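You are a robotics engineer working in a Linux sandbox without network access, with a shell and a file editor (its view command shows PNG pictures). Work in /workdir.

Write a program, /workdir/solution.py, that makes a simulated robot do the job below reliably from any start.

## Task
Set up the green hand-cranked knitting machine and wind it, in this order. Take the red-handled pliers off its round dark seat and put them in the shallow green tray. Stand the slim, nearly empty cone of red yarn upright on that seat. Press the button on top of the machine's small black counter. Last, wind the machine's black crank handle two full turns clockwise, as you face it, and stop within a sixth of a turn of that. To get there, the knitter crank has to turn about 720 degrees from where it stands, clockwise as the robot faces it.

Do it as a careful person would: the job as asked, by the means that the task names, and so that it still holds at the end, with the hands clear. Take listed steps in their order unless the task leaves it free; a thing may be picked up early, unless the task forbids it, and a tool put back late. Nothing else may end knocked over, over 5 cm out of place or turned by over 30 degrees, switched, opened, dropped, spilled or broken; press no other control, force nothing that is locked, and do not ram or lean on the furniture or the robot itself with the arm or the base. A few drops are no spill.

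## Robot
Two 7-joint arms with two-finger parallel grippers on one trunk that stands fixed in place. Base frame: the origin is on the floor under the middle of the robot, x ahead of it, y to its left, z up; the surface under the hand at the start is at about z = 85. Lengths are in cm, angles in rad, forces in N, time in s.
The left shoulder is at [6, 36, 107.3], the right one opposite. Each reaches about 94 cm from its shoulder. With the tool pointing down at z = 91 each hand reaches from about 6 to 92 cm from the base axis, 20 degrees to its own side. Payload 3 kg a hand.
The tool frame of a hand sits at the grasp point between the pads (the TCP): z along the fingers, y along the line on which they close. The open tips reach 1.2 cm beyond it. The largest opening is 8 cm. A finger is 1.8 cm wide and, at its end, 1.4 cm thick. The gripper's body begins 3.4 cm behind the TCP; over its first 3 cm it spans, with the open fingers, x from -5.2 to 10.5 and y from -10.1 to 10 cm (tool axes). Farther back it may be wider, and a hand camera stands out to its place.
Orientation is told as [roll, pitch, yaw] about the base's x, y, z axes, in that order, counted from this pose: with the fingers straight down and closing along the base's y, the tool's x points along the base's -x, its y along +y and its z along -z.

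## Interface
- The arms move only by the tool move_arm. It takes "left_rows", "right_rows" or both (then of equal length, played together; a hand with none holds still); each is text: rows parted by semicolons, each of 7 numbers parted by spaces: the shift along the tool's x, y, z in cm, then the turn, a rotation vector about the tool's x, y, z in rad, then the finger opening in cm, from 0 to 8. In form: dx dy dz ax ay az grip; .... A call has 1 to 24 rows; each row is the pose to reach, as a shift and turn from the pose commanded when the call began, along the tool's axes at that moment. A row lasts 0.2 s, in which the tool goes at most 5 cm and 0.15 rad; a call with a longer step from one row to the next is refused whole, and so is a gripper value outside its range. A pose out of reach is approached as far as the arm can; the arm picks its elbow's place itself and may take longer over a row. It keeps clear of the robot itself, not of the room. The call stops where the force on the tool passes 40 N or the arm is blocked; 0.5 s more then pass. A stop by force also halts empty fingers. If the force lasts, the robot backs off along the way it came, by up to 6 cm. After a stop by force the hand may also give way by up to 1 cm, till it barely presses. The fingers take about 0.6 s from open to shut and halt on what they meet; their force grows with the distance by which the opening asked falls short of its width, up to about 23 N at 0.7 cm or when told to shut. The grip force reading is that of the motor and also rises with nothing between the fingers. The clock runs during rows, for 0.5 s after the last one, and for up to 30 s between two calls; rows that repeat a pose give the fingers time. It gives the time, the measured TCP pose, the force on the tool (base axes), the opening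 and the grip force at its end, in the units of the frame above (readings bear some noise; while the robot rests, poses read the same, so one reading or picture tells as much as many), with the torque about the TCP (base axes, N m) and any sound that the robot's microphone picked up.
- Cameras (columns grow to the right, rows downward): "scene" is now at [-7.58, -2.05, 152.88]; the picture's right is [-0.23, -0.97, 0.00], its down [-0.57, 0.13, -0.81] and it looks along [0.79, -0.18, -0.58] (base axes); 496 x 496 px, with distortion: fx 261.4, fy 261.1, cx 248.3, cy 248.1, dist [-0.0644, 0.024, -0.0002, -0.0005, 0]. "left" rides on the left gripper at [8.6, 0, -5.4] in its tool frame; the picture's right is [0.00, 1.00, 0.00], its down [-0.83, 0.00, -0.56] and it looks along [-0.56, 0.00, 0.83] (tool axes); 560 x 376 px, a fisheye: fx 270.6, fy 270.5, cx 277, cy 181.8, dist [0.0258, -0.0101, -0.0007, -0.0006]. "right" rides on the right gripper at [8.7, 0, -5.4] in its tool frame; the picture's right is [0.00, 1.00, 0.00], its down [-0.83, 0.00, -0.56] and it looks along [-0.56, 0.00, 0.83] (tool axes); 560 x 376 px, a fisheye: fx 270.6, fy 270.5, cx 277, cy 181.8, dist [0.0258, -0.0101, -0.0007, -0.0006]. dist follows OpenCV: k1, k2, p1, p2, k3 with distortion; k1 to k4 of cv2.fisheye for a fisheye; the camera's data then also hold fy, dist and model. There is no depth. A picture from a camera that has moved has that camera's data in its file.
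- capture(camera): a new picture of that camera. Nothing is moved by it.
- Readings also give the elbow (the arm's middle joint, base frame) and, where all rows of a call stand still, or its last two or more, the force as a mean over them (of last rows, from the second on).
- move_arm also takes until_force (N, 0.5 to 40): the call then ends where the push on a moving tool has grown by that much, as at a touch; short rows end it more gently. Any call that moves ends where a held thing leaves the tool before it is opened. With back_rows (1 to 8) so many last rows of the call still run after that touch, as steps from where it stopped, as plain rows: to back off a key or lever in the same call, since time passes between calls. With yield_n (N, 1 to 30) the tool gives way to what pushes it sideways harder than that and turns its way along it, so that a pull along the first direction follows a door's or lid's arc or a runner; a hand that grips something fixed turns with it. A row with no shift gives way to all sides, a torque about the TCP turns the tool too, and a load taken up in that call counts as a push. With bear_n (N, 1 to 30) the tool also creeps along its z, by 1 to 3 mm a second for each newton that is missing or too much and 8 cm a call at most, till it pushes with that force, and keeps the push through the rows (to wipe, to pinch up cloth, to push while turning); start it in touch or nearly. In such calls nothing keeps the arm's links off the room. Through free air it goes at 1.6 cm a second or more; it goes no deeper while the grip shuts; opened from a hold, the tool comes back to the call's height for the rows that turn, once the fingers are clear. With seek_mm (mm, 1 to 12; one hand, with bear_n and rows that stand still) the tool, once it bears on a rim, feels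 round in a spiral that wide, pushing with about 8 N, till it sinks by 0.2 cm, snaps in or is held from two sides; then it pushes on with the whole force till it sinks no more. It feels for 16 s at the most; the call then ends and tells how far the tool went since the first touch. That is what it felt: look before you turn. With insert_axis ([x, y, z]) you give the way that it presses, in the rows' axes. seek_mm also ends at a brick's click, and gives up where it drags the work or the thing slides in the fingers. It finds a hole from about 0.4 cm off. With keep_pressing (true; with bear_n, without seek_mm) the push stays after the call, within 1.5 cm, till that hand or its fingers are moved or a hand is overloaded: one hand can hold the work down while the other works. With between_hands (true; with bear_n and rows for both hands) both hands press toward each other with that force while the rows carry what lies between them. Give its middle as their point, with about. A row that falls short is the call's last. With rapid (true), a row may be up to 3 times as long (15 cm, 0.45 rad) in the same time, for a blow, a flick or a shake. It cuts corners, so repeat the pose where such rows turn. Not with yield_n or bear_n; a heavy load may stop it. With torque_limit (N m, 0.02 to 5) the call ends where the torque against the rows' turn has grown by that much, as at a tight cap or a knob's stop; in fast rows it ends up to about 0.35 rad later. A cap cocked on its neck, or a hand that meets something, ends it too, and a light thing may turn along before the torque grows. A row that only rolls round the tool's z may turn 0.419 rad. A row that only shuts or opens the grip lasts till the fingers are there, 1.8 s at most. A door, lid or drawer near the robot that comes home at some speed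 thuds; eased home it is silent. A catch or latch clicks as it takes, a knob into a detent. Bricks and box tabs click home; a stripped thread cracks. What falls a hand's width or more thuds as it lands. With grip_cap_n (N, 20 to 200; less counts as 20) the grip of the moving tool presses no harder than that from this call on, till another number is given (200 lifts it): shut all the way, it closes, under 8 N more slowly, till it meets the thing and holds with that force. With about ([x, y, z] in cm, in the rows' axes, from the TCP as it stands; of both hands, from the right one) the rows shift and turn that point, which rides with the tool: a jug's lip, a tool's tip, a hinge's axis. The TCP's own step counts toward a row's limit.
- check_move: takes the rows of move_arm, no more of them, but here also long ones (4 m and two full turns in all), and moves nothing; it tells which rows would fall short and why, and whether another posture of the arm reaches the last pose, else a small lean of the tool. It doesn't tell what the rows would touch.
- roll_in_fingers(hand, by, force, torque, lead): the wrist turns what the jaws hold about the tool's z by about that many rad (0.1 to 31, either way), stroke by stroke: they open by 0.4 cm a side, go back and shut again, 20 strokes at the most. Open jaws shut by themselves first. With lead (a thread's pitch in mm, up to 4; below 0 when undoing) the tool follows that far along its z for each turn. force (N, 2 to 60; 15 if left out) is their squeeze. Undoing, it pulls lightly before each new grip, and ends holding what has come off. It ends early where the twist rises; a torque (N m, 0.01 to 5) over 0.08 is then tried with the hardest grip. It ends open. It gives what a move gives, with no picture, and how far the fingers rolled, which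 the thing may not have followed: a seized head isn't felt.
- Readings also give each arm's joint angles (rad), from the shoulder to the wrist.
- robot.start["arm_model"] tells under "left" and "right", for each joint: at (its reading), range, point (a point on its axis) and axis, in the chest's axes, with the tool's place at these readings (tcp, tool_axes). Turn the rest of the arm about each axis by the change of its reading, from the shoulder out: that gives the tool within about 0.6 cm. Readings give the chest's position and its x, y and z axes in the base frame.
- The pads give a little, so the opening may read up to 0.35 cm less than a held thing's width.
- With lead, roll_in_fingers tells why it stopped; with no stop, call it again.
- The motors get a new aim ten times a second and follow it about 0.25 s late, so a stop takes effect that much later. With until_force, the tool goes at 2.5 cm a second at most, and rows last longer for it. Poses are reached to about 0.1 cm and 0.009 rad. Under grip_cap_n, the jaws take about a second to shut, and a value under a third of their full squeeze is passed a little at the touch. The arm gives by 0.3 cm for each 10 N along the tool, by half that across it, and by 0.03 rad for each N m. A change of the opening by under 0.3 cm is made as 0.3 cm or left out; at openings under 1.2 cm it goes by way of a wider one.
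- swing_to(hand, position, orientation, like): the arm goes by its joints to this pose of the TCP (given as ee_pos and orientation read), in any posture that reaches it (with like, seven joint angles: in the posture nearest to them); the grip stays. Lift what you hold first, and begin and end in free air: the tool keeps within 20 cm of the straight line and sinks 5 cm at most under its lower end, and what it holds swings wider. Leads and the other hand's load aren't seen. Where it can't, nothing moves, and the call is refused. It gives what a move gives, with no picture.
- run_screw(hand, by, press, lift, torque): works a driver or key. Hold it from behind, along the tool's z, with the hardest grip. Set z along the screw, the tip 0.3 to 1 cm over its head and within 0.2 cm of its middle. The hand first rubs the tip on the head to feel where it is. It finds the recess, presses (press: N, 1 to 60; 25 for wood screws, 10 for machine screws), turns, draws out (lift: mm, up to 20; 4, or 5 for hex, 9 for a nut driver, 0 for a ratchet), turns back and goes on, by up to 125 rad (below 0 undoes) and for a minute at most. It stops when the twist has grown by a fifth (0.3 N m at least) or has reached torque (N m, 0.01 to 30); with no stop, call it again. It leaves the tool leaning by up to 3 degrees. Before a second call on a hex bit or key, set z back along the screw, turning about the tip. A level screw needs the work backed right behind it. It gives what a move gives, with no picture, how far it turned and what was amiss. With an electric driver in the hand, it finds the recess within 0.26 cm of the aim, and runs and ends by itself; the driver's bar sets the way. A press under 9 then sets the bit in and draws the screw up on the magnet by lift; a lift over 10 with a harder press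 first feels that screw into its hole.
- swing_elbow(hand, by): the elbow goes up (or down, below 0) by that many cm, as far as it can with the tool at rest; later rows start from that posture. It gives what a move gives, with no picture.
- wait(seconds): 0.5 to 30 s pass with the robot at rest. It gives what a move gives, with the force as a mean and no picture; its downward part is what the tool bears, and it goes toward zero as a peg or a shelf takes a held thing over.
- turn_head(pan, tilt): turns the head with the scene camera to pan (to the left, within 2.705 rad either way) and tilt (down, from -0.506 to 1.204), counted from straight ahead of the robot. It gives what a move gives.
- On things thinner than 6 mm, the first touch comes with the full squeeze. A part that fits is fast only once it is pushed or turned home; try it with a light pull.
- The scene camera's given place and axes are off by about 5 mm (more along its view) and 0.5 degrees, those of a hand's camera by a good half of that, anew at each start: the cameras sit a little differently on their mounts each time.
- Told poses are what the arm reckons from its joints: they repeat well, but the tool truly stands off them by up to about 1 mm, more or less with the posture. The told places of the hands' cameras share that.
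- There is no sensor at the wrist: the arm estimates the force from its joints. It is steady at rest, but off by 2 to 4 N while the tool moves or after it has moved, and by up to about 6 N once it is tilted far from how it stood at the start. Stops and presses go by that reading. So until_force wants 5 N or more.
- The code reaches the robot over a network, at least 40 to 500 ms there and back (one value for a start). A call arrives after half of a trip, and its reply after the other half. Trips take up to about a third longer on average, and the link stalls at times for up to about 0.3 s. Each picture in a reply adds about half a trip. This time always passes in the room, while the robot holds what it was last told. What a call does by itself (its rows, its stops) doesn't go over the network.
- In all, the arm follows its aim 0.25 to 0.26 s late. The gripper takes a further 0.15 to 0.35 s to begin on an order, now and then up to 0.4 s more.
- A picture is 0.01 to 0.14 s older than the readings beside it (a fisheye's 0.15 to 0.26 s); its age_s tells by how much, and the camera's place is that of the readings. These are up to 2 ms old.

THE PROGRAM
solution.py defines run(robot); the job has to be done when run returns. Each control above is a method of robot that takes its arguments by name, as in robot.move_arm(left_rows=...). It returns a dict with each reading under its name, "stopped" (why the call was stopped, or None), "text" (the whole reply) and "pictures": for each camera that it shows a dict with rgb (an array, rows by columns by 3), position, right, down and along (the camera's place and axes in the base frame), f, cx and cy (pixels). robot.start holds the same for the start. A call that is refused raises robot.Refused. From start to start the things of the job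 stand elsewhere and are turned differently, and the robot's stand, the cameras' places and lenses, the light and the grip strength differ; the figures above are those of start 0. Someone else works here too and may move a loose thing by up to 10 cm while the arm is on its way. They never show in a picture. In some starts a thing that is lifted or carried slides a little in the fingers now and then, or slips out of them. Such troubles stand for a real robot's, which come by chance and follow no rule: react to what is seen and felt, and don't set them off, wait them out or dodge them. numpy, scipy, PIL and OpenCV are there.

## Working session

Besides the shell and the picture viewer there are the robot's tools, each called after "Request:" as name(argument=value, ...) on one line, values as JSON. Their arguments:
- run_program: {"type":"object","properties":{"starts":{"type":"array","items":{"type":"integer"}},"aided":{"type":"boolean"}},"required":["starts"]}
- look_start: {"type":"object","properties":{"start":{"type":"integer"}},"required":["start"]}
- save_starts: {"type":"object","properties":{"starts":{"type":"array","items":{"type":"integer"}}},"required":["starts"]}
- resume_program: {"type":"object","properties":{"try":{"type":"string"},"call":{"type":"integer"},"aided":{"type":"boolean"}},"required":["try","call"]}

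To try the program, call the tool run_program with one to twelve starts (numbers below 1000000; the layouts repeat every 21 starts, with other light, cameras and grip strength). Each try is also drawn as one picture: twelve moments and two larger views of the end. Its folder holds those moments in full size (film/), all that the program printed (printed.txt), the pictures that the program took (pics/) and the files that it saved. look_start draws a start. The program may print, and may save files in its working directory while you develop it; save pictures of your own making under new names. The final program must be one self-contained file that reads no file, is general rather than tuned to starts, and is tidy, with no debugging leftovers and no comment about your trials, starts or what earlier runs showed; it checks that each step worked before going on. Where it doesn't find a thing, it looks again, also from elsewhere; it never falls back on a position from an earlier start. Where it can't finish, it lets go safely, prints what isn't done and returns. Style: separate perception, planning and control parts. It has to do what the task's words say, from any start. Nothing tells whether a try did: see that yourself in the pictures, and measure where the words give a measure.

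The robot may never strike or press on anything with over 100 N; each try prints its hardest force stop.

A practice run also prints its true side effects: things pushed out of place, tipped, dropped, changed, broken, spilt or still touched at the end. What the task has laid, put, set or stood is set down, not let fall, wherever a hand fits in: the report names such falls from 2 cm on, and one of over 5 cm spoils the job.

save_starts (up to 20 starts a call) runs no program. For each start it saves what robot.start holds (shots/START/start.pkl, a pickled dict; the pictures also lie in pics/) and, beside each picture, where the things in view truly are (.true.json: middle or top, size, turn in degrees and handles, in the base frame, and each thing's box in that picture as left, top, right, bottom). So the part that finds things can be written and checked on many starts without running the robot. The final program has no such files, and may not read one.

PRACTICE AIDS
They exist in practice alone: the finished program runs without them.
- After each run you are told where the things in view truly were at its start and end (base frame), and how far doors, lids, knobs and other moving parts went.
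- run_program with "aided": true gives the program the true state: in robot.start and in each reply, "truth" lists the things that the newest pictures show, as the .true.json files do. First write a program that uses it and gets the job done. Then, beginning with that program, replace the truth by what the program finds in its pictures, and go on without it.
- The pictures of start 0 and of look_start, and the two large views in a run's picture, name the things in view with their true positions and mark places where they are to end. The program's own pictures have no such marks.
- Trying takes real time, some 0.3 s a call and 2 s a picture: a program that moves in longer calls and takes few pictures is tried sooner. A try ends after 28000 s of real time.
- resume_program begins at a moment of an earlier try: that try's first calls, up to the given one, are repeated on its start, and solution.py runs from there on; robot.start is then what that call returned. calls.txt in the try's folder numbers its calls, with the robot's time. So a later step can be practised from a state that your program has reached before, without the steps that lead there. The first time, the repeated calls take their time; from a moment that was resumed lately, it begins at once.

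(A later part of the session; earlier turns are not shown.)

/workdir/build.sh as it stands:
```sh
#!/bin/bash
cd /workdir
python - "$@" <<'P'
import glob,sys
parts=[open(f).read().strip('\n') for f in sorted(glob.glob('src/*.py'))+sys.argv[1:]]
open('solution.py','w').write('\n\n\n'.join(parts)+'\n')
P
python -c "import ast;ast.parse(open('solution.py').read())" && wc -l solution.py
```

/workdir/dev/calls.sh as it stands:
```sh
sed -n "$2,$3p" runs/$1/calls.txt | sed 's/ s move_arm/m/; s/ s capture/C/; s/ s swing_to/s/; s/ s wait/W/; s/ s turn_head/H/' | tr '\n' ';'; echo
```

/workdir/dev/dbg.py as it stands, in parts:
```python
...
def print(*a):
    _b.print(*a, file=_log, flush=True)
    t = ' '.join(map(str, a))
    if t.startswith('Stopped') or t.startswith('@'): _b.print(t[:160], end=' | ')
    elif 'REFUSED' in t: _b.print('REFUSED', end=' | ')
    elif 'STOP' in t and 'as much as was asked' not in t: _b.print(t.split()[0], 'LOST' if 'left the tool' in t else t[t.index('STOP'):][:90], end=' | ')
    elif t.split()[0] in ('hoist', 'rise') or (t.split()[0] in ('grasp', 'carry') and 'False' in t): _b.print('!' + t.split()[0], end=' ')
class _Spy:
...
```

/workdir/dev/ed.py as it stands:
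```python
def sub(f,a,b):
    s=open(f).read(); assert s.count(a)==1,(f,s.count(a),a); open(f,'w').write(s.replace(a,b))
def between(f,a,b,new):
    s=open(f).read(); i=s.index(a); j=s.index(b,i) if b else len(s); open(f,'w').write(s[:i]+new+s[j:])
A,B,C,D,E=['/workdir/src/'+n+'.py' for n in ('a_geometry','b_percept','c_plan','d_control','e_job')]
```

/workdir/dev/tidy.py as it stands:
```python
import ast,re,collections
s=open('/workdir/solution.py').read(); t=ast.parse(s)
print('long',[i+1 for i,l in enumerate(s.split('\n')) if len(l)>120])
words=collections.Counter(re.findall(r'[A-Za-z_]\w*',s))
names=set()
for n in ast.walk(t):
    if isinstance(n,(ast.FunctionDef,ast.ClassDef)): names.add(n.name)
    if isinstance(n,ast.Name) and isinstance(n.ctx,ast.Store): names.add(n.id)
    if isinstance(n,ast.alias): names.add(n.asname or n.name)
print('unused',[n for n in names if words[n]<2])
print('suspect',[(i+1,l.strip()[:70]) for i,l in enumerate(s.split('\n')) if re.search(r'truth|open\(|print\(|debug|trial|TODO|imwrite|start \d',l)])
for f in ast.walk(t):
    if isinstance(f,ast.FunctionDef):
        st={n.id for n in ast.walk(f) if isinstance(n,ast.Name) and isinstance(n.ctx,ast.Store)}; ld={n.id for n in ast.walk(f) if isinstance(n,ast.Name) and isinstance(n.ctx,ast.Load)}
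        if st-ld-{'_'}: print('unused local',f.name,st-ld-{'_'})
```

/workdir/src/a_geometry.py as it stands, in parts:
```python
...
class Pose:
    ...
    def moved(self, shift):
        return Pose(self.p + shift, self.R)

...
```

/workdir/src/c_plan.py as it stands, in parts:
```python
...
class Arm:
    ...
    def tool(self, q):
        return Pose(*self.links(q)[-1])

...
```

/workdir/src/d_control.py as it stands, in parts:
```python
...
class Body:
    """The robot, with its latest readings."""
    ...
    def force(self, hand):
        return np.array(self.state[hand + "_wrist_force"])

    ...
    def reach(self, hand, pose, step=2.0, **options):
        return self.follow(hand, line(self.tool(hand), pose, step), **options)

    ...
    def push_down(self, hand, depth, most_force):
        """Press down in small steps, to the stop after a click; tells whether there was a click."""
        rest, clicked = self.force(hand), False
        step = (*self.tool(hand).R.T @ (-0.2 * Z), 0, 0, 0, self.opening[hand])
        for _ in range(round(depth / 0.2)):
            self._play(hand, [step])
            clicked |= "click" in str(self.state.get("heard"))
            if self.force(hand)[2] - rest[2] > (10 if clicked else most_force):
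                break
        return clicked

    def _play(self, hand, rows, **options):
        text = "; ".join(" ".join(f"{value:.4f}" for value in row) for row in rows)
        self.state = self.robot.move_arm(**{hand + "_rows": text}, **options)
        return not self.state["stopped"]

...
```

```bash
cd /workdir && cat runs/059_start196/printed.txt; bash dev/calls.sh 059_start196 1 130; echo; bash dev/calls.sh 059_start197 1 130; cat dev/slips.py | head -30
```

```text
1 2.2s;2 3.9s;3 5.6s;4 6.8s;5 8.2s;6 9.4H;7 9.5C;8 11.8s;9 11.9C;10 14.0s;11 16.5s;12 18.9s;13 19.0C;14 22.0s;15 24.9s;16 24.9C;17 30.0s;18 32.4s;19 36.3s;20 38.7m;21 41.6s;22 44.0s;23 45.8s;24 46.6m;25 46.7C;26 48.1m;27 48.2C;28 51.1m;29 54.0m;30 55.5m;31 55.6C;32 57.1m;33 59.9m;34 59.9C;35 62.7m;36 62.7C;37 65.0m;38 67.6m;39 68.6m;40 70.2m;41 72.0m;42 73.3m;43 73.4C;44 77.4s;45 79.8s;46 80.6m;47 80.7C;48 82.3m;49 82.4C;50 86.4m;51 88.8m;52 90.2m;53 91.5m;54 91.5C;55 93.4m;56 93.5C;57 95.4m;58 95.5C;59 97.3m;60 97.4C;61 99.2m;62 99.3C;63 100.8m;64 103.8m;65 105.2m;66 106.6m;67 109.0m;68 109.0C;69 111.5s;70 113.5s;71 115.1s;72 115.9m;73 116.0C;74 117.8m;75 121.8m;76 122.5m;77 123.3m;78 124.1m;79 124.8m;80 125.6m;81 126.6m;82 127.4m;83 128.2m;84 128.9m;85 130.5m;86 133.2m;87 135.7s;88 137.5s;89 139.4s;90 140.8s;91 142.2s;92 143.0m;93 143.0C;94 146.4m;95 147.3m;96 151.9m;97 152.0C;98 157.5m;99 158.4m;100 163.9m;101 166.5m;102 166.6C;103 172.0m;104 173.0m;105 178.3m;106 180.9m;107 181.0C;108 186.4m;109 187.6m;110 192.9m;111 195.5m;112 195.6C;113 201.0m;114 202.2m;115 206.8m;116 206.8C;117 208.3m;118 208.3C;119 210.2s;120 212.1s;121 213.9s;122 215.0H;123 215.1C;124 217.8H;125 217.9C;

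1 1.5s;2 3.0s;3 4.8s;4 6.4s;5 7.6s;6 9.3s;7 10.6H;8 10.6C;9 12.8s;10 12.8C;11 15.0s;12 17.5s;13 19.4s;14 19.4C;15 23.2s;16 26.0s;17 26.1C;18 31.2s;19 33.0s;20 37.7s;21 40.1m;22 43.0s;23 45.1s;24 47.1s;25 47.8m;26 47.9C;27 49.5m;28 49.6C;29 52.5m;30 55.4m;31 56.4m;32 56.5C;33 58.0m;34 60.3m;35 60.4C;36 63.5m;37 63.5C;38 65.8m;39 68.8m;40 70.0m;41 71.4m;42 73.2m;43 74.5m;44 74.6C;45 77.7s;46 79.3s;47 80.1m;48 80.2C;49 81.8m;50 81.8C;51 85.9m;52 88.2m;53 89.6m;54 90.9m;55 91.0C;56 92.9m;57 93.0C;58 95.0m;59 95.0C;60 97.0m;61 97.1C;62 98.9m;63 99.0C;64 100.5m;65 103.2m;66 104.7m;67 106.0m;68 108.4m;69 108.7C;70 111.1s;71 113.0s;72 114.6s;73 115.4m;74 115.4C;75 117.1m;76 121.0m;77 121.8m;78 122.5m;79 123.3m;80 124.2m;81 125.0m;82 125.7m;83 126.5m;84 127.2m;85 128.8m;86 131.4m;87 133.9s;88 135.7s;89 137.5s;90 139.4s;91 140.2m;92 140.3C;93 143.5m;94 144.5m;95 148.9m;96 148.9C;97 154.4m;98 155.4m;99 160.8m;100 163.4m;101 163.5C;102 169.0m;103 170.0m;104 175.3m;105 177.9m;106 178.0C;107 183.5m;108 184.5m;109 189.9m;110 192.5m;111 192.6C;112 198.0m;113 199.0m;114 203.6m;115 203.6C;116 205.3m;117 205.4C;118 207.3s;119 209.1s;120 210.9s;121 212.0H;122 212.1C;123 215.2H;124 215.3C;
import glob,re,numpy as np
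np.set_printoptions(precision=1,suppress=True)
for f in sorted(glob.glob('runs/*/log.txt')):
    L=open(f).read().split('\n'); tray=None; pl=None; holding=False; pend=None
    for i,l in enumerate(L):
        if 'true passed sample tray' in l:
            m=re.search(r'\[(.*)\] (\S+) (\S+)',l); tray=(np.array(eval(m[1])),float(m[2]))
        if 'true pliers' in l:
            m=re.search(r'\[(.*)\] (\S+) (\S+)',l); new=(np.array(eval(m[1])),float(m[2]) if m[2]!='None' else 0,float(m[3]) if m[3]!='None' else 0)
            if pend and tray is not None:
                a=np.radians(tray[1]); R=np.array([[np.cos(a),np.sin(a)],[-np.sin(a),np.cos(a)]])
                print(f[5:-8],pend[0],'hand',R@(pend[1][:2]-tray[0][:2]),f'z{pend[1][2]-85:.1f}','w',pend[2],'-> pl',R@(new[0][:2]-tray[0][:2]),f'z{new[0][2]-85:.1f}',f'yaw{(new[1]-tray[1]+90)%180-90:.0f} dyaw{(new[1]-np.degrees(pend[3])+90)%180-90:.0f}','tilt',new[2],'FLIP' if (new[2]>120)!=(pl[2]>120) else '')
            elif pl is not None and (new[2]>120)!=(pl[2]>120): print(f[5:-8],'line',i,'OTHER FLIP',pl,new)
            pend=None; pl=new
        if l.startswith('grasp') and 'pliers' in l and 'True' in l: holding=True; w=re.search(r'gap=([\d.]+)',L[i-1]); w=w and w[1]
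        if l.startswith('let_go'): holding=False
        if holding and 'left the tool' in l:
            pend=(l.split()[0],np.array(eval(re.search(r'p=(\[.*?\])',l)[1])),w,eval(re.search(r' o=(\[.*?\])',l)[1])[2])
```

View /workdir/runs/059_start200/film.png

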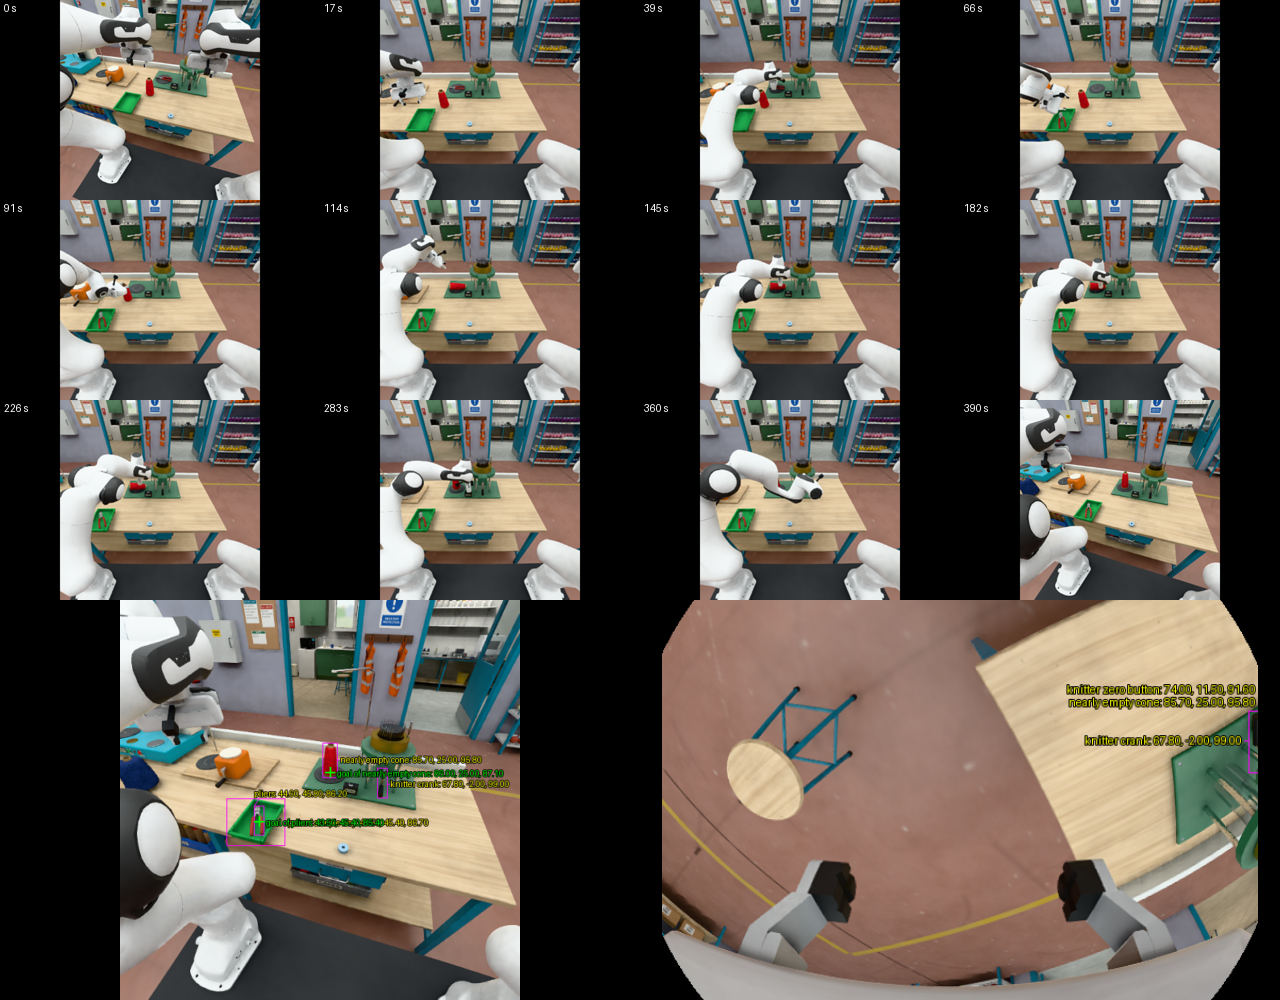

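```bash
cd /workdir && cat > solution.py <<'E'
def run(robot):
    s = robot.start
    print(s.get("stopped"), {k: v for k, v in s.items() if "force" in k or "ee_pos" in k or "gap" in k})
E
```

```text
(no output)
```

Request:
resume_program(try="059_start196", call=30)

```text
start 196: the program ran to its end; ended at 56 s after 0 calls; force stops 0; side effects: pliers is still touched; pliers/arm is still touched; picture: runs/060_start196/film.png
truly, at the start (base frame, cm): pliers middle [80.8, -20.8, 87.9], turned -93.0 degrees; passed sample tray top [45.4, 1.8, 85.4], turned 103.0 degrees; nearly empty cone middle [56.2, -32.5, 93.7], turned -92.0 degrees; knitter supply seat top [81.0, -20.0, 87.1], turned -90.0 degrees; knitter zero button middle [69.0, -33.5, 91.6], slid to -0.0 (shut 0.0, open 0.4); knitter crank middle [62.8, -47.0, 99.0], turned to 0.0 degrees (shut 0.0, open 360.0); wax ring middle [39.0, -33.7, 85.8], turned 90.0 degrees; knitter cam ring middle [82.0, -47.2, 110.3], turned to 0.0 degrees (shut 0.0, open 360.0); passed sample tray middle [45.4, 1.8, 86.7], turned 103.0 degrees; hand winder platter middle [68.0, 30.5, 98.7], turned to 0.0 degrees (shut 0.0, open 360.0)
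truly, at the end (base frame, cm): pliers middle [80.8, -20.7, 87.9], turned -93.0 degrees; passed sample tray top [45.4, 1.8, 85.4], turned 103.0 degrees; nearly empty cone middle [56.2, -32.5, 93.7], turned -92.0 degrees; knitter supply seat top [81.0, -20.0, 87.1], turned -90.0 degrees; knitter zero button middle [69.0, -33.5, 91.6], slid to -0.0 (shut 0.0, open 0.4); knitter crank middle [62.8, -47.0, 99.0], turned to 0.0 degrees (shut 0.0, open 360.0); knitter cam ring middle [82.0, -47.2, 110.3], turned to 0.0 degrees (shut 0.0, open 360.0); guides drawer middle [49.2, -35.0, 70.7], slid to 0.0 (shut 0.0, open 36.0); yarn cone middle [44.0, 72.0, 93.7], turned -99.0 degrees; passed sample tray middle [45.4, 1.8, 86.7], turned 103.0 degrees; wax ring middle [39.0, -33.7, 85.8], turned 90.0 degrees
truly, parts that move: knitter zero button slides from 0 (shut) to 4 (open) mm: -0 at the start, -0 to -0 on the way, -0 at the end; knitter crank turns from 0 (shut) to 360 (open) degrees: 0 at the start, 0 to 0 on the way, 0 at the end; knitter cam ring turns from 0 (shut) to 360 (open) degrees: 0 at the start, 0 to 0 on the way, 0 at the end; hand winder platter turns from 0 (shut) to 360 (open) degrees: 0 at the start, 0 to 0 on the way, 0 at the end; hand winder crank turns from 0 (shut) to 360 (open) degrees: 0 at the start, 0 to 0 on the way, 0 at the end; guides drawer slides from 0 (shut) to 360 (open) mm: 0 at the start, 0 to 0 on the way, 0 at the end
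None {'left_ee_pos': [33.86, 52.96, 126.99], 'left_wrist_force': [0.2, -0.1, 0.5], 'left_mean force': [0.23, -0.07, 0.59], 'left_finger_gap': 8.0, 'left_finger_force': 0.0, 'right_ee_pos': [81.51, -21.03, 88.53], 'right_wrist_force': [-1.1, -0.3, 1.4], 'right_mean force': [-1.17, -0.35, 1.42], 'right_finger_gap': 4.84, 'right_finger_force': 34.8}
```

Request:
resume_program(try="059_start196", call=84)

```text
start 196: the program ran to its end; ended at 129 s after 0 calls; force stops 1, the hardest at 40 N; side effects: knitter zero is still touched; picture: runs/061_start196/film.png
truly, at the start (base frame, cm): pliers middle [80.8, -20.8, 87.9], turned -93.0 degrees; passed sample tray top [45.4, 1.8, 85.4], turned 103.0 degrees; nearly empty cone middle [56.2, -32.5, 93.7], turned -92.0 degrees; knitter supply seat top [81.0, -20.0, 87.1], turned -90.0 degrees; knitter zero button middle [69.0, -33.5, 91.6], slid to -0.0 (shut 0.0, open 0.4); knitter crank middle [62.8, -47.0, 99.0], turned to 0.0 degrees (shut 0.0, open 360.0); wax ring middle [39.0, -33.7, 85.8], turned 90.0 degrees; knitter cam ring middle [82.0, -47.2, 110.3], turned to 0.0 degrees (shut 0.0, open 360.0); passed sample tray middle [45.4, 1.8, 86.7], turned 103.0 degrees; hand winder platter middle [68.0, 30.5, 98.7], turned to 0.0 degrees (shut 0.0, open 360.0)
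truly, at the end (base frame, cm): pliers middle [45.8, 0.9, 86.2], turned -50.0 degrees; passed sample tray top [45.4, 1.8, 85.4], turned 103.0 degrees; nearly empty cone middle [81.4, -20.3, 95.8], turned -47.0 degrees; knitter supply seat top [81.0, -20.0, 87.1], turned -90.0 degrees; knitter zero button middle [69.0, -33.5, 91.2], slid to 0.4 (shut 0.0, open 0.4); knitter crank middle [62.8, -47.0, 99.0], turned to 0.0 degrees (shut 0.0, open 360.0); knitter cam ring middle [82.0, -47.2, 110.3], turned to 0.0 degrees (shut 0.0, open 360.0); guides drawer middle [49.2, -35.0, 70.7], slid to 0.0 (shut 0.0, open 36.0); wax ring middle [39.0, -33.7, 85.8], turned 90.0 degrees; yarn cone middle [44.0, 72.0, 93.7], turned -99.0 degrees; passed sample tray middle [45.4, 1.8, 86.7], turned 103.0 degrees
truly, parts that move: knitter zero button slides from 0 (shut) to 4 (open) mm: -0 at the start, -0 to 4 on the way, 4 at the end; knitter crank turns from 0 (shut) to 360 (open) degrees: 0 at the start, 0 to 0 on the way, 0 at the end; knitter cam ring turns from 0 (shut) to 360 (open) degrees: 0 at the start, 0 to 0 on the way, 0 at the end; hand winder platter turns from 0 (shut) to 360 (open) degrees: 0 at the start, 0 to 0 on the way, 0 at the end; guides drawer slides from 0 (shut) to 360 (open) mm: 0 at the start, 0 to 0 on the way, 0 at the end; hand winder crank turns from 0 (shut) to 360 (open) degrees: 0 at the start, 0 to 0 on the way, 0 at the end
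None {'left_ee_pos': [33.81, 52.98, 127.0], 'left_wrist_force': [0.1, -0.3, 0.4], 'left_finger_gap': 8.0, 'left_finger_force': 0.0, 'right_ee_pos': [69.28, -33.83, 93.04], 'right_wrist_force': [-1.9, -0.9, 14.6], 'right_finger_gap': 0.03, 'right_finger_force': 0.8}
```

Request:
resume_program(try="059_start196", call=80)

```text
start 196: the program ran to its end; ended at 126 s after 0 calls; force stops 0; side effects: knitter zero is still touched; picture: runs/062_start196/film.png
truly, at the start (base frame, cm): pliers middle [80.8, -20.8, 87.9], turned -93.0 degrees; passed sample tray top [45.4, 1.8, 85.4], turned 103.0 degrees; nearly empty cone middle [56.2, -32.5, 93.7], turned -92.0 degrees; knitter supply seat top [81.0, -20.0, 87.1], turned -90.0 degrees; knitter zero button middle [69.0, -33.5, 91.6], slid to -0.0 (shut 0.0, open 0.4); knitter crank middle [62.8, -47.0, 99.0], turned to 0.0 degrees (shut 0.0, open 360.0); wax ring middle [39.0, -33.7, 85.8], turned 90.0 degrees; knitter cam ring middle [82.0, -47.2, 110.3], turned to 0.0 degrees (shut 0.0, open 360.0); passed sample tray middle [45.4, 1.8, 86.7], turned 103.0 degrees; hand winder platter middle [68.0, 30.5, 98.7], turned to 0.0 degrees (shut 0.0, open 360.0)
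truly, at the end (base frame, cm): pliers middle [45.8, 0.9, 86.2], turned -50.0 degrees; passed sample tray top [45.4, 1.8, 85.4], turned 103.0 degrees; nearly empty cone middle [81.4, -20.3, 95.8], turned -47.0 degrees; knitter supply seat top [81.0, -20.0, 87.1], turned -90.0 degrees; knitter zero button middle [69.0, -33.5, 91.3], slid to 0.31 (shut 0.0, open 0.4); knitter crank middle [62.8, -47.0, 99.0], turned to 0.0 degrees (shut 0.0, open 360.0); knitter cam ring middle [82.0, -47.2, 110.3], turned to 0.0 degrees (shut 0.0, open 360.0); guides drawer middle [49.2, -35.0, 70.7], slid to 0.0 (shut 0.0, open 36.0); wax ring middle [39.0, -33.7, 85.8], turned 90.0 degrees; yarn cone middle [44.0, 72.0, 93.7], turned -99.0 degrees; passed sample tray middle [45.4, 1.8, 86.7], turned 103.0 degrees
truly, parts that move: knitter zero button slides from 0 (shut) to 4 (open) mm: -0 at the start, -0 to 3.1 on the way, 3.1 at the end; knitter crank turns from 0 (shut) to 360 (open) degrees: 0 at the start, 0 to 0 on the way, 0 at the end; knitter cam ring turns from 0 (shut) to 360 (open) degrees: 0 at the start, 0 to 0 on the way, 0 at the end; hand winder platter turns from 0 (shut) to 360 (open) degrees: 0 at the start, 0 to 0 on the way, 0 at the end; guides drawer slides from 0 (shut) to 360 (open) mm: 0 at the start, 0 to 0 on the way, 0 at the end; hand winder crank turns from 0 (shut) to 360 (open) degrees: 0 at the start, 0 to 0 on the way, 0 at the end
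None {'left_ee_pos': [33.85, 52.97, 126.99], 'left_wrist_force': [0.3, 0.2, 1.0], 'left_finger_gap': 8.0, 'left_finger_force': 0.0, 'right_ee_pos': [69.29, -33.85, 93.15], 'right_wrist_force': [0.1, -0.1, 4.7], 'right_finger_gap': 0.0, 'right_finger_force': 27.7}
```

Request:
resume_program(try="059_start196", call=81)

```text
start 196: the program ran to its end; ended at 127 s after 0 calls; force stops 1, the hardest at 40 N; side effects: knitter zero is still touched; picture: runs/063_start196/film.png
truly, at the start (base frame, cm): pliers middle [80.8, -20.8, 87.9], turned -93.0 degrees; passed sample tray top [45.4, 1.8, 85.4], turned 103.0 degrees; nearly empty cone middle [56.2, -32.5, 93.7], turned -92.0 degrees; knitter supply seat top [81.0, -20.0, 87.1], turned -90.0 degrees; knitter zero button middle [69.0, -33.5, 91.6], slid to -0.0 (shut 0.0, open 0.4); knitter crank middle [62.8, -47.0, 99.0], turned to 0.0 degrees (shut 0.0, open 360.0); wax ring middle [39.0, -33.7, 85.8], turned 90.0 degrees; knitter cam ring middle [82.0, -47.2, 110.3], turned to 0.0 degrees (shut 0.0, open 360.0); passed sample tray middle [45.4, 1.8, 86.7], turned 103.0 degrees; hand winder platter middle [68.0, 30.5, 98.7], turned to 0.0 degrees (shut 0.0, open 360.0)
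truly, at the end (base frame, cm): pliers middle [45.8, 0.9, 86.2], turned -50.0 degrees; passed sample tray top [45.4, 1.8, 85.4], turned 103.0 degrees; nearly empty cone middle [81.4, -20.3, 95.8], turned -47.0 degrees; knitter supply seat top [81.0, -20.0, 87.1], turned -90.0 degrees; knitter zero button middle [69.0, -33.5, 91.3], slid to 0.28 (shut 0.0, open 0.4); knitter crank middle [62.8, -47.0, 99.0], turned to 0.0 degrees (shut 0.0, open 360.0); knitter cam ring middle [82.0, -47.2, 110.3], turned to 0.0 degrees (shut 0.0, open 360.0); guides drawer middle [49.2, -35.0, 70.7], slid to 0.0 (shut 0.0, open 36.0); wax ring middle [39.0, -33.7, 85.8], turned 90.0 degrees; yarn cone middle [44.0, 72.0, 93.7], turned -99.0 degrees; passed sample tray middle [45.4, 1.8, 86.7], turned 103.0 degrees
truly, parts that move: knitter zero button slides from 0 (shut) to 4 (open) mm: -0 at the start, -0 to 3.1 on the way, 2.8 at the end; knitter crank turns from 0 (shut) to 360 (open) degrees: 0 at the start, 0 to 0 on the way, 0 at the end; knitter cam ring turns from 0 (shut) to 360 (open) degrees: 0 at the start, 0 to 0 on the way, 0 at the end; hand winder platter turns from 0 (shut) to 360 (open) degrees: 0 at the start, 0 to 0 on the way, 0 at the end; guides drawer slides from 0 (shut) to 360 (open) mm: 0 at the start, 0 to 0 on the way, 0 at the end
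stopped in row 1 (right hand): the force on the tool passed its limit at 40 N (the readings are from after the stop); the commanded pose is now the measured one {'left_ee_pos': [33.86, 52.97, 126.99], 'left_wrist_force': [0.2, -0.3, 0.4], 'left_finger_gap': 8.0, 'left_finger_force': 0.0, 'right_ee_pos': [69.28, -33.85, 93.2], 'right_wrist_force': [0.4, -0.2, 3.7], 'right_finger_gap': 0.0, 'right_finger_force': 27.7}
```

```bash
cd /workdir && for f in $(grep -l "^button" runs/04*/log.txt runs/05*/log.txt runs/03*/log.txt | tail -14); do echo -n "$f "; grep -A14 "^button" $f | grep "move_arm" | tail -n +2 | sed 's/.*n=\([0-9]*\) .*p=\[[^,]*,[^,]*, \([0-9.]*\)\].*F=\[[^,]*,[^,]*, \([-0-9.]*\)\] gap=[0-9.]*\/[0-9.]*\(.*\)/\2:\3\4/; s/STOP.*changed.*/T/; s/ heard=.*click.*/c/; s/ heard=None//' | tr '\n' ' ' | cut -c1-170; echo; done
```

```text
runs/049_start151/log.txt 93.87:-0.8 93.67:0.6 93.48:-0.5 93.3:-0.1 93.15:1.3 92.97:1.8c 92.9:4.2 92.89:8.7 92.89:13.2 101.67:-1.1 101.71:-2.0 
```

```bash
cd /workdir && cat > /tmp/e.py <<'E'
exec(open('/workdir/dev/ed.py').read())
sub(D,'''        """Press down in small steps, to the stop after a click; tells whether there was a click."""
        rest, clicked = self.force(hand), False
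        step = (*self.tool(hand).R.T @ (-0.2 * Z), 0, 0, 0, self.opening[hand])
        for _ in range(round(depth / 0.2)):
            self._play(hand, [step])
''','''        """Press down in small, slow steps, to the stop after a click; tells whether there was a click."""
        rest, clicked, down = self.force(hand), False, self.tool(hand).R.T @ -Z
        step = [(*way * down, 0, 0, 0, self.opening[hand]) for way in np.linspace(0.04, 0.2, 5)]
        for _ in range(round(depth / 0.2)):
            self._play(hand, step)
''')
E
python /tmp/e.py; cat > dev/btn.py <<'E'
def run(robot):
    body = Body.__new__(Body); body.robot, body.state, body.opening = _Spy(robot), robot.start, {'right': 0.0}
    print('@clicked', body.push_down('right', 1.8, 30), body.force('right'))
    body.reach('right', body.tool('right').moved(9 * Z))
E
./build.sh dev/dbg.py dev/btn.py
```

```text
2347 solution.py
```

Request:
resume_program(try="059_start196", call=75)

```text
start 196: the program ran to its end; ended at 136 s after 9 calls; force stops 0; side effects: none; picture: runs/064_start196/film.png
truly, at the start (base frame, cm): pliers middle [80.8, -20.8, 87.9], turned -93.0 degrees; passed sample tray top [45.4, 1.8, 85.4], turned 103.0 degrees; nearly empty cone middle [56.2, -32.5, 93.7], turned -92.0 degrees; knitter supply seat top [81.0, -20.0, 87.1], turned -90.0 degrees; knitter zero button middle [69.0, -33.5, 91.6], slid to -0.0 (shut 0.0, open 0.4); knitter crank middle [62.8, -47.0, 99.0], turned to 0.0 degrees (shut 0.0, open 360.0); wax ring middle [39.0, -33.7, 85.8], turned 90.0 degrees; knitter cam ring middle [82.0, -47.2, 110.3], turned to 0.0 degrees (shut 0.0, open 360.0); passed sample tray middle [45.4, 1.8, 86.7], turned 103.0 degrees; hand winder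 platter middle [68.0, 30.5, 98.7], turned to 0.0 degrees (shut 0.0, open 360.0)
truly, at the end (base frame, cm): pliers middle [45.8, 0.9, 86.2], turned -50.0 degrees; passed sample tray top [45.4, 1.8, 85.4], turned 103.0 degrees; nearly empty cone middle [81.4, -20.3, 95.8], turned -47.0 degrees; knitter supply seat top [81.0, -20.0, 87.1], turned -90.0 degrees; knitter zero button middle [69.0, -33.5, 91.6], slid to -0.0 (shut 0.0, open 0.4); knitter crank middle [62.8, -47.0, 99.0], turned to 0.0 degrees (shut 0.0, open 360.0); knitter cam ring middle [82.0, -47.2, 110.3], turned to 0.0 degrees (shut 0.0, open 360.0); wax ring middle [39.0, -33.7, 85.8], turned 90.0 degrees; guides drawer middle [49.2, -35.0, 70.7], slid to 0.0 (shut 0.0, open 36.0); yarn cone middle [44.0, 72.0, 93.7], turned -99.0 degrees
truly, parts that move: knitter zero button slides from 0 (shut) to 4 (open) mm: -0 at the start, -0 to -0 on the way, -0 at the end; knitter crank turns from 0 (shut) to 360 (open) degrees: 0 at the start, 0 to 0 on the way, 0 at the end; knitter cam ring turns from 0 (shut) to 360 (open) degrees: 0 at the start, 0 to 0 on the way, 0 at the end; hand winder platter turns from 0 (shut) to 360 (open) degrees: 0 at the start, 0 to 0 on the way, 0 at the end; guides drawer slides from 0 (shut) to 360 (open) mm: 0 at the start, 0 to 0 on the way, 0 at the end; hand winder crank turns from 0 (shut) to 360 (open) degrees: 0 at the start, 0 to 0 on the way, 0 at the end
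@clicked True [-2.9 -0.2 15.6] |
```

```bash
cd /workdir && cut -c1-200 runs/064_start196/log.txt; ls runs/064_start196/film; tail -12 runs/064_start196/calls.txt; sed -i '$d' dev/btn.py; ./build.sh dev/dbg.py dev/btn.py
```

```text
   #1 move_arm r n=5 t=123.3 p=[69.27, -33.82, 93.87] o=[0.002, -0.295, -0.96] F=[-0.2, 0.8, 1.3] gap=0.0/28.0
   #2 move_arm r n=5 t=124.9 p=[69.27, -33.84, 93.68] o=[0.002, -0.295, -0.96] F=[-0.8, 0.4, 1.4] gap=0.0/28.9
   #3 move_arm r n=5 t=126.5 p=[69.26, -33.84, 93.47] o=[0.002, -0.295, -0.96] F=[0.0, -0.2, 1.2] gap=0.0/27.9
   #4 move_arm r n=5 t=128.0 p=[69.28, -33.84, 93.35] o=[0.003, -0.295, -0.96] F=[0.3, -0.6, 3.2] gap=0.0/28.1
   #5 move_arm r n=5 t=129.6 p=[69.27, -33.83, 93.21] o=[0.003, -0.295, -0.958] F=[0.2, -0.8, 4.4] gap=0.0/28.2 heard=click
   #6 move_arm r n=5 t=131.2 p=[69.26, -33.83, 93.04] o=[0.003, -0.297, -0.958] F=[-0.1, -1.2, 6.6] gap=0.0/27.4
   #7 move_arm r n=5 t=132.8 p=[69.26, -33.83, 93.03] o=[0.004, -0.297, -0.96] F=[-1.4, -1.4, 11.3] gap=0.0/27.5
   #8 move_arm r n=5 t=134.4 p=[69.26, -33.82, 93.03] o=[0.002, -0.304, -0.958] F=[-2.9, -0.2, 15.6] gap=0.0/27.7
@clicked True [-2.9 -0.2 15.6]
   #9 move_arm r n=5 t=136.0 p=[69.27, -33.82, 101.46] o=[0.0, -0.304, -0.958] F=[0.5, -0.4, -1.4] gap=0.0/27.9
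00_54s.png
01_60s.png
02_65s.png
03_77s.png
04_86s.png
05_91s.png
06_97s.png
07_104s.png
08_112s.png
09_125s.png
10_133s.png
11_136s.png
73 116.0 s capture
74 117.8 s move_arm
75 121.8 s move_arm
76 123.3 s move_arm
77 124.9 s move_arm
78 126.5 s move_arm
79 128.0 s move_arm
80 129.6 s move_arm
81 131.2 s move_arm
82 132.8 s move_arm
83 134.4 s move_arm
84 136.0 s move_arm
2346 solution.py
```

Request:
resume_program(try="059_start196", call=75)

```text
start 196: the program ran to its end; ended at 134 s after 8 calls; force stops 0; side effects: knitter zero is still touched; picture: runs/065_start196/film.png
truly, at the start (base frame, cm): pliers middle [80.8, -20.8, 87.9], turned -93.0 degrees; passed sample tray top [45.4, 1.8, 85.4], turned 103.0 degrees; nearly empty cone middle [56.2, -32.5, 93.7], turned -92.0 degrees; knitter supply seat top [81.0, -20.0, 87.1], turned -90.0 degrees; knitter zero button middle [69.0, -33.5, 91.6], slid to -0.0 (shut 0.0, open 0.4); knitter crank middle [62.8, -47.0, 99.0], turned to 0.0 degrees (shut 0.0, open 360.0); wax ring middle [39.0, -33.7, 85.8], turned 90.0 degrees; knitter cam ring middle [82.0, -47.2, 110.3], turned to 0.0 degrees (shut 0.0, open 360.0); passed sample tray middle [45.4, 1.8, 86.7], turned 103.0 degrees; hand winder platter middle [68.0, 30.5, 98.7], turned to 0.0 degrees (shut 0.0, open 360.0)
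truly, at the end (base frame, cm): pliers middle [45.8, 0.9, 86.2], turned -50.0 degrees; passed sample tray top [45.4, 1.8, 85.4], turned 103.0 degrees; nearly empty cone middle [81.4, -20.3, 95.8], turned -47.0 degrees; knitter supply seat top [81.0, -20.0, 87.1], turned -90.0 degrees; knitter zero button middle [69.0, -33.5, 91.2], slid to 0.4 (shut 0.0, open 0.4); knitter crank middle [62.8, -47.0, 99.0], turned to 0.0 degrees (shut 0.0, open 360.0); knitter cam ring middle [82.0, -47.2, 110.3], turned to 0.0 degrees (shut 0.0, open 360.0); guides drawer middle [49.2, -35.0, 70.7], slid to 0.0 (shut 0.0, open 36.0); wax ring middle [39.0, -33.7, 85.8], turned 90.0 degrees; yarn cone middle [44.0, 72.0, 93.7], turned -99.0 degrees; passed sample tray middle [45.4, 1.8, 86.7], turned 103.0 degrees
truly, parts that move: knitter zero button slides from 0 (shut) to 4 (open) mm: -0 at the start, -0 to 4 on the way, 4 at the end; knitter crank turns from 0 (shut) to 360 (open) degrees: 0 at the start, 0 to 0 on the way, 0 at the end; knitter cam ring turns from 0 (shut) to 360 (open) degrees: 0 at the start, 0 to 0 on the way, 0 at the end; hand winder platter turns from 0 (shut) to 360 (open) degrees: 0 at the start, 0 to 0 on the way, 0 at the end; guides drawer slides from 0 (shut) to 360 (open) mm: 0 at the start, 0 to 0 on the way, 0 at the end
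@clicked True [-2.9  0.  15.4] |
```

```bash
cd /workdir && ./build.sh && python dev/tidy.py && cp -r src old/src_066 && cp solution.py old/solution_066.py && md5sum solution.py
```

```text
2267 solution.py
long []
unused ['__mul__', '__call__', 'run']
suspect [(2264, 'print(f"Stopped: {reason}. Not done: " + "; ".join(name for name, _ in')]
8f969dc357b76b9f0d66120d99e20f33  solution.py
```

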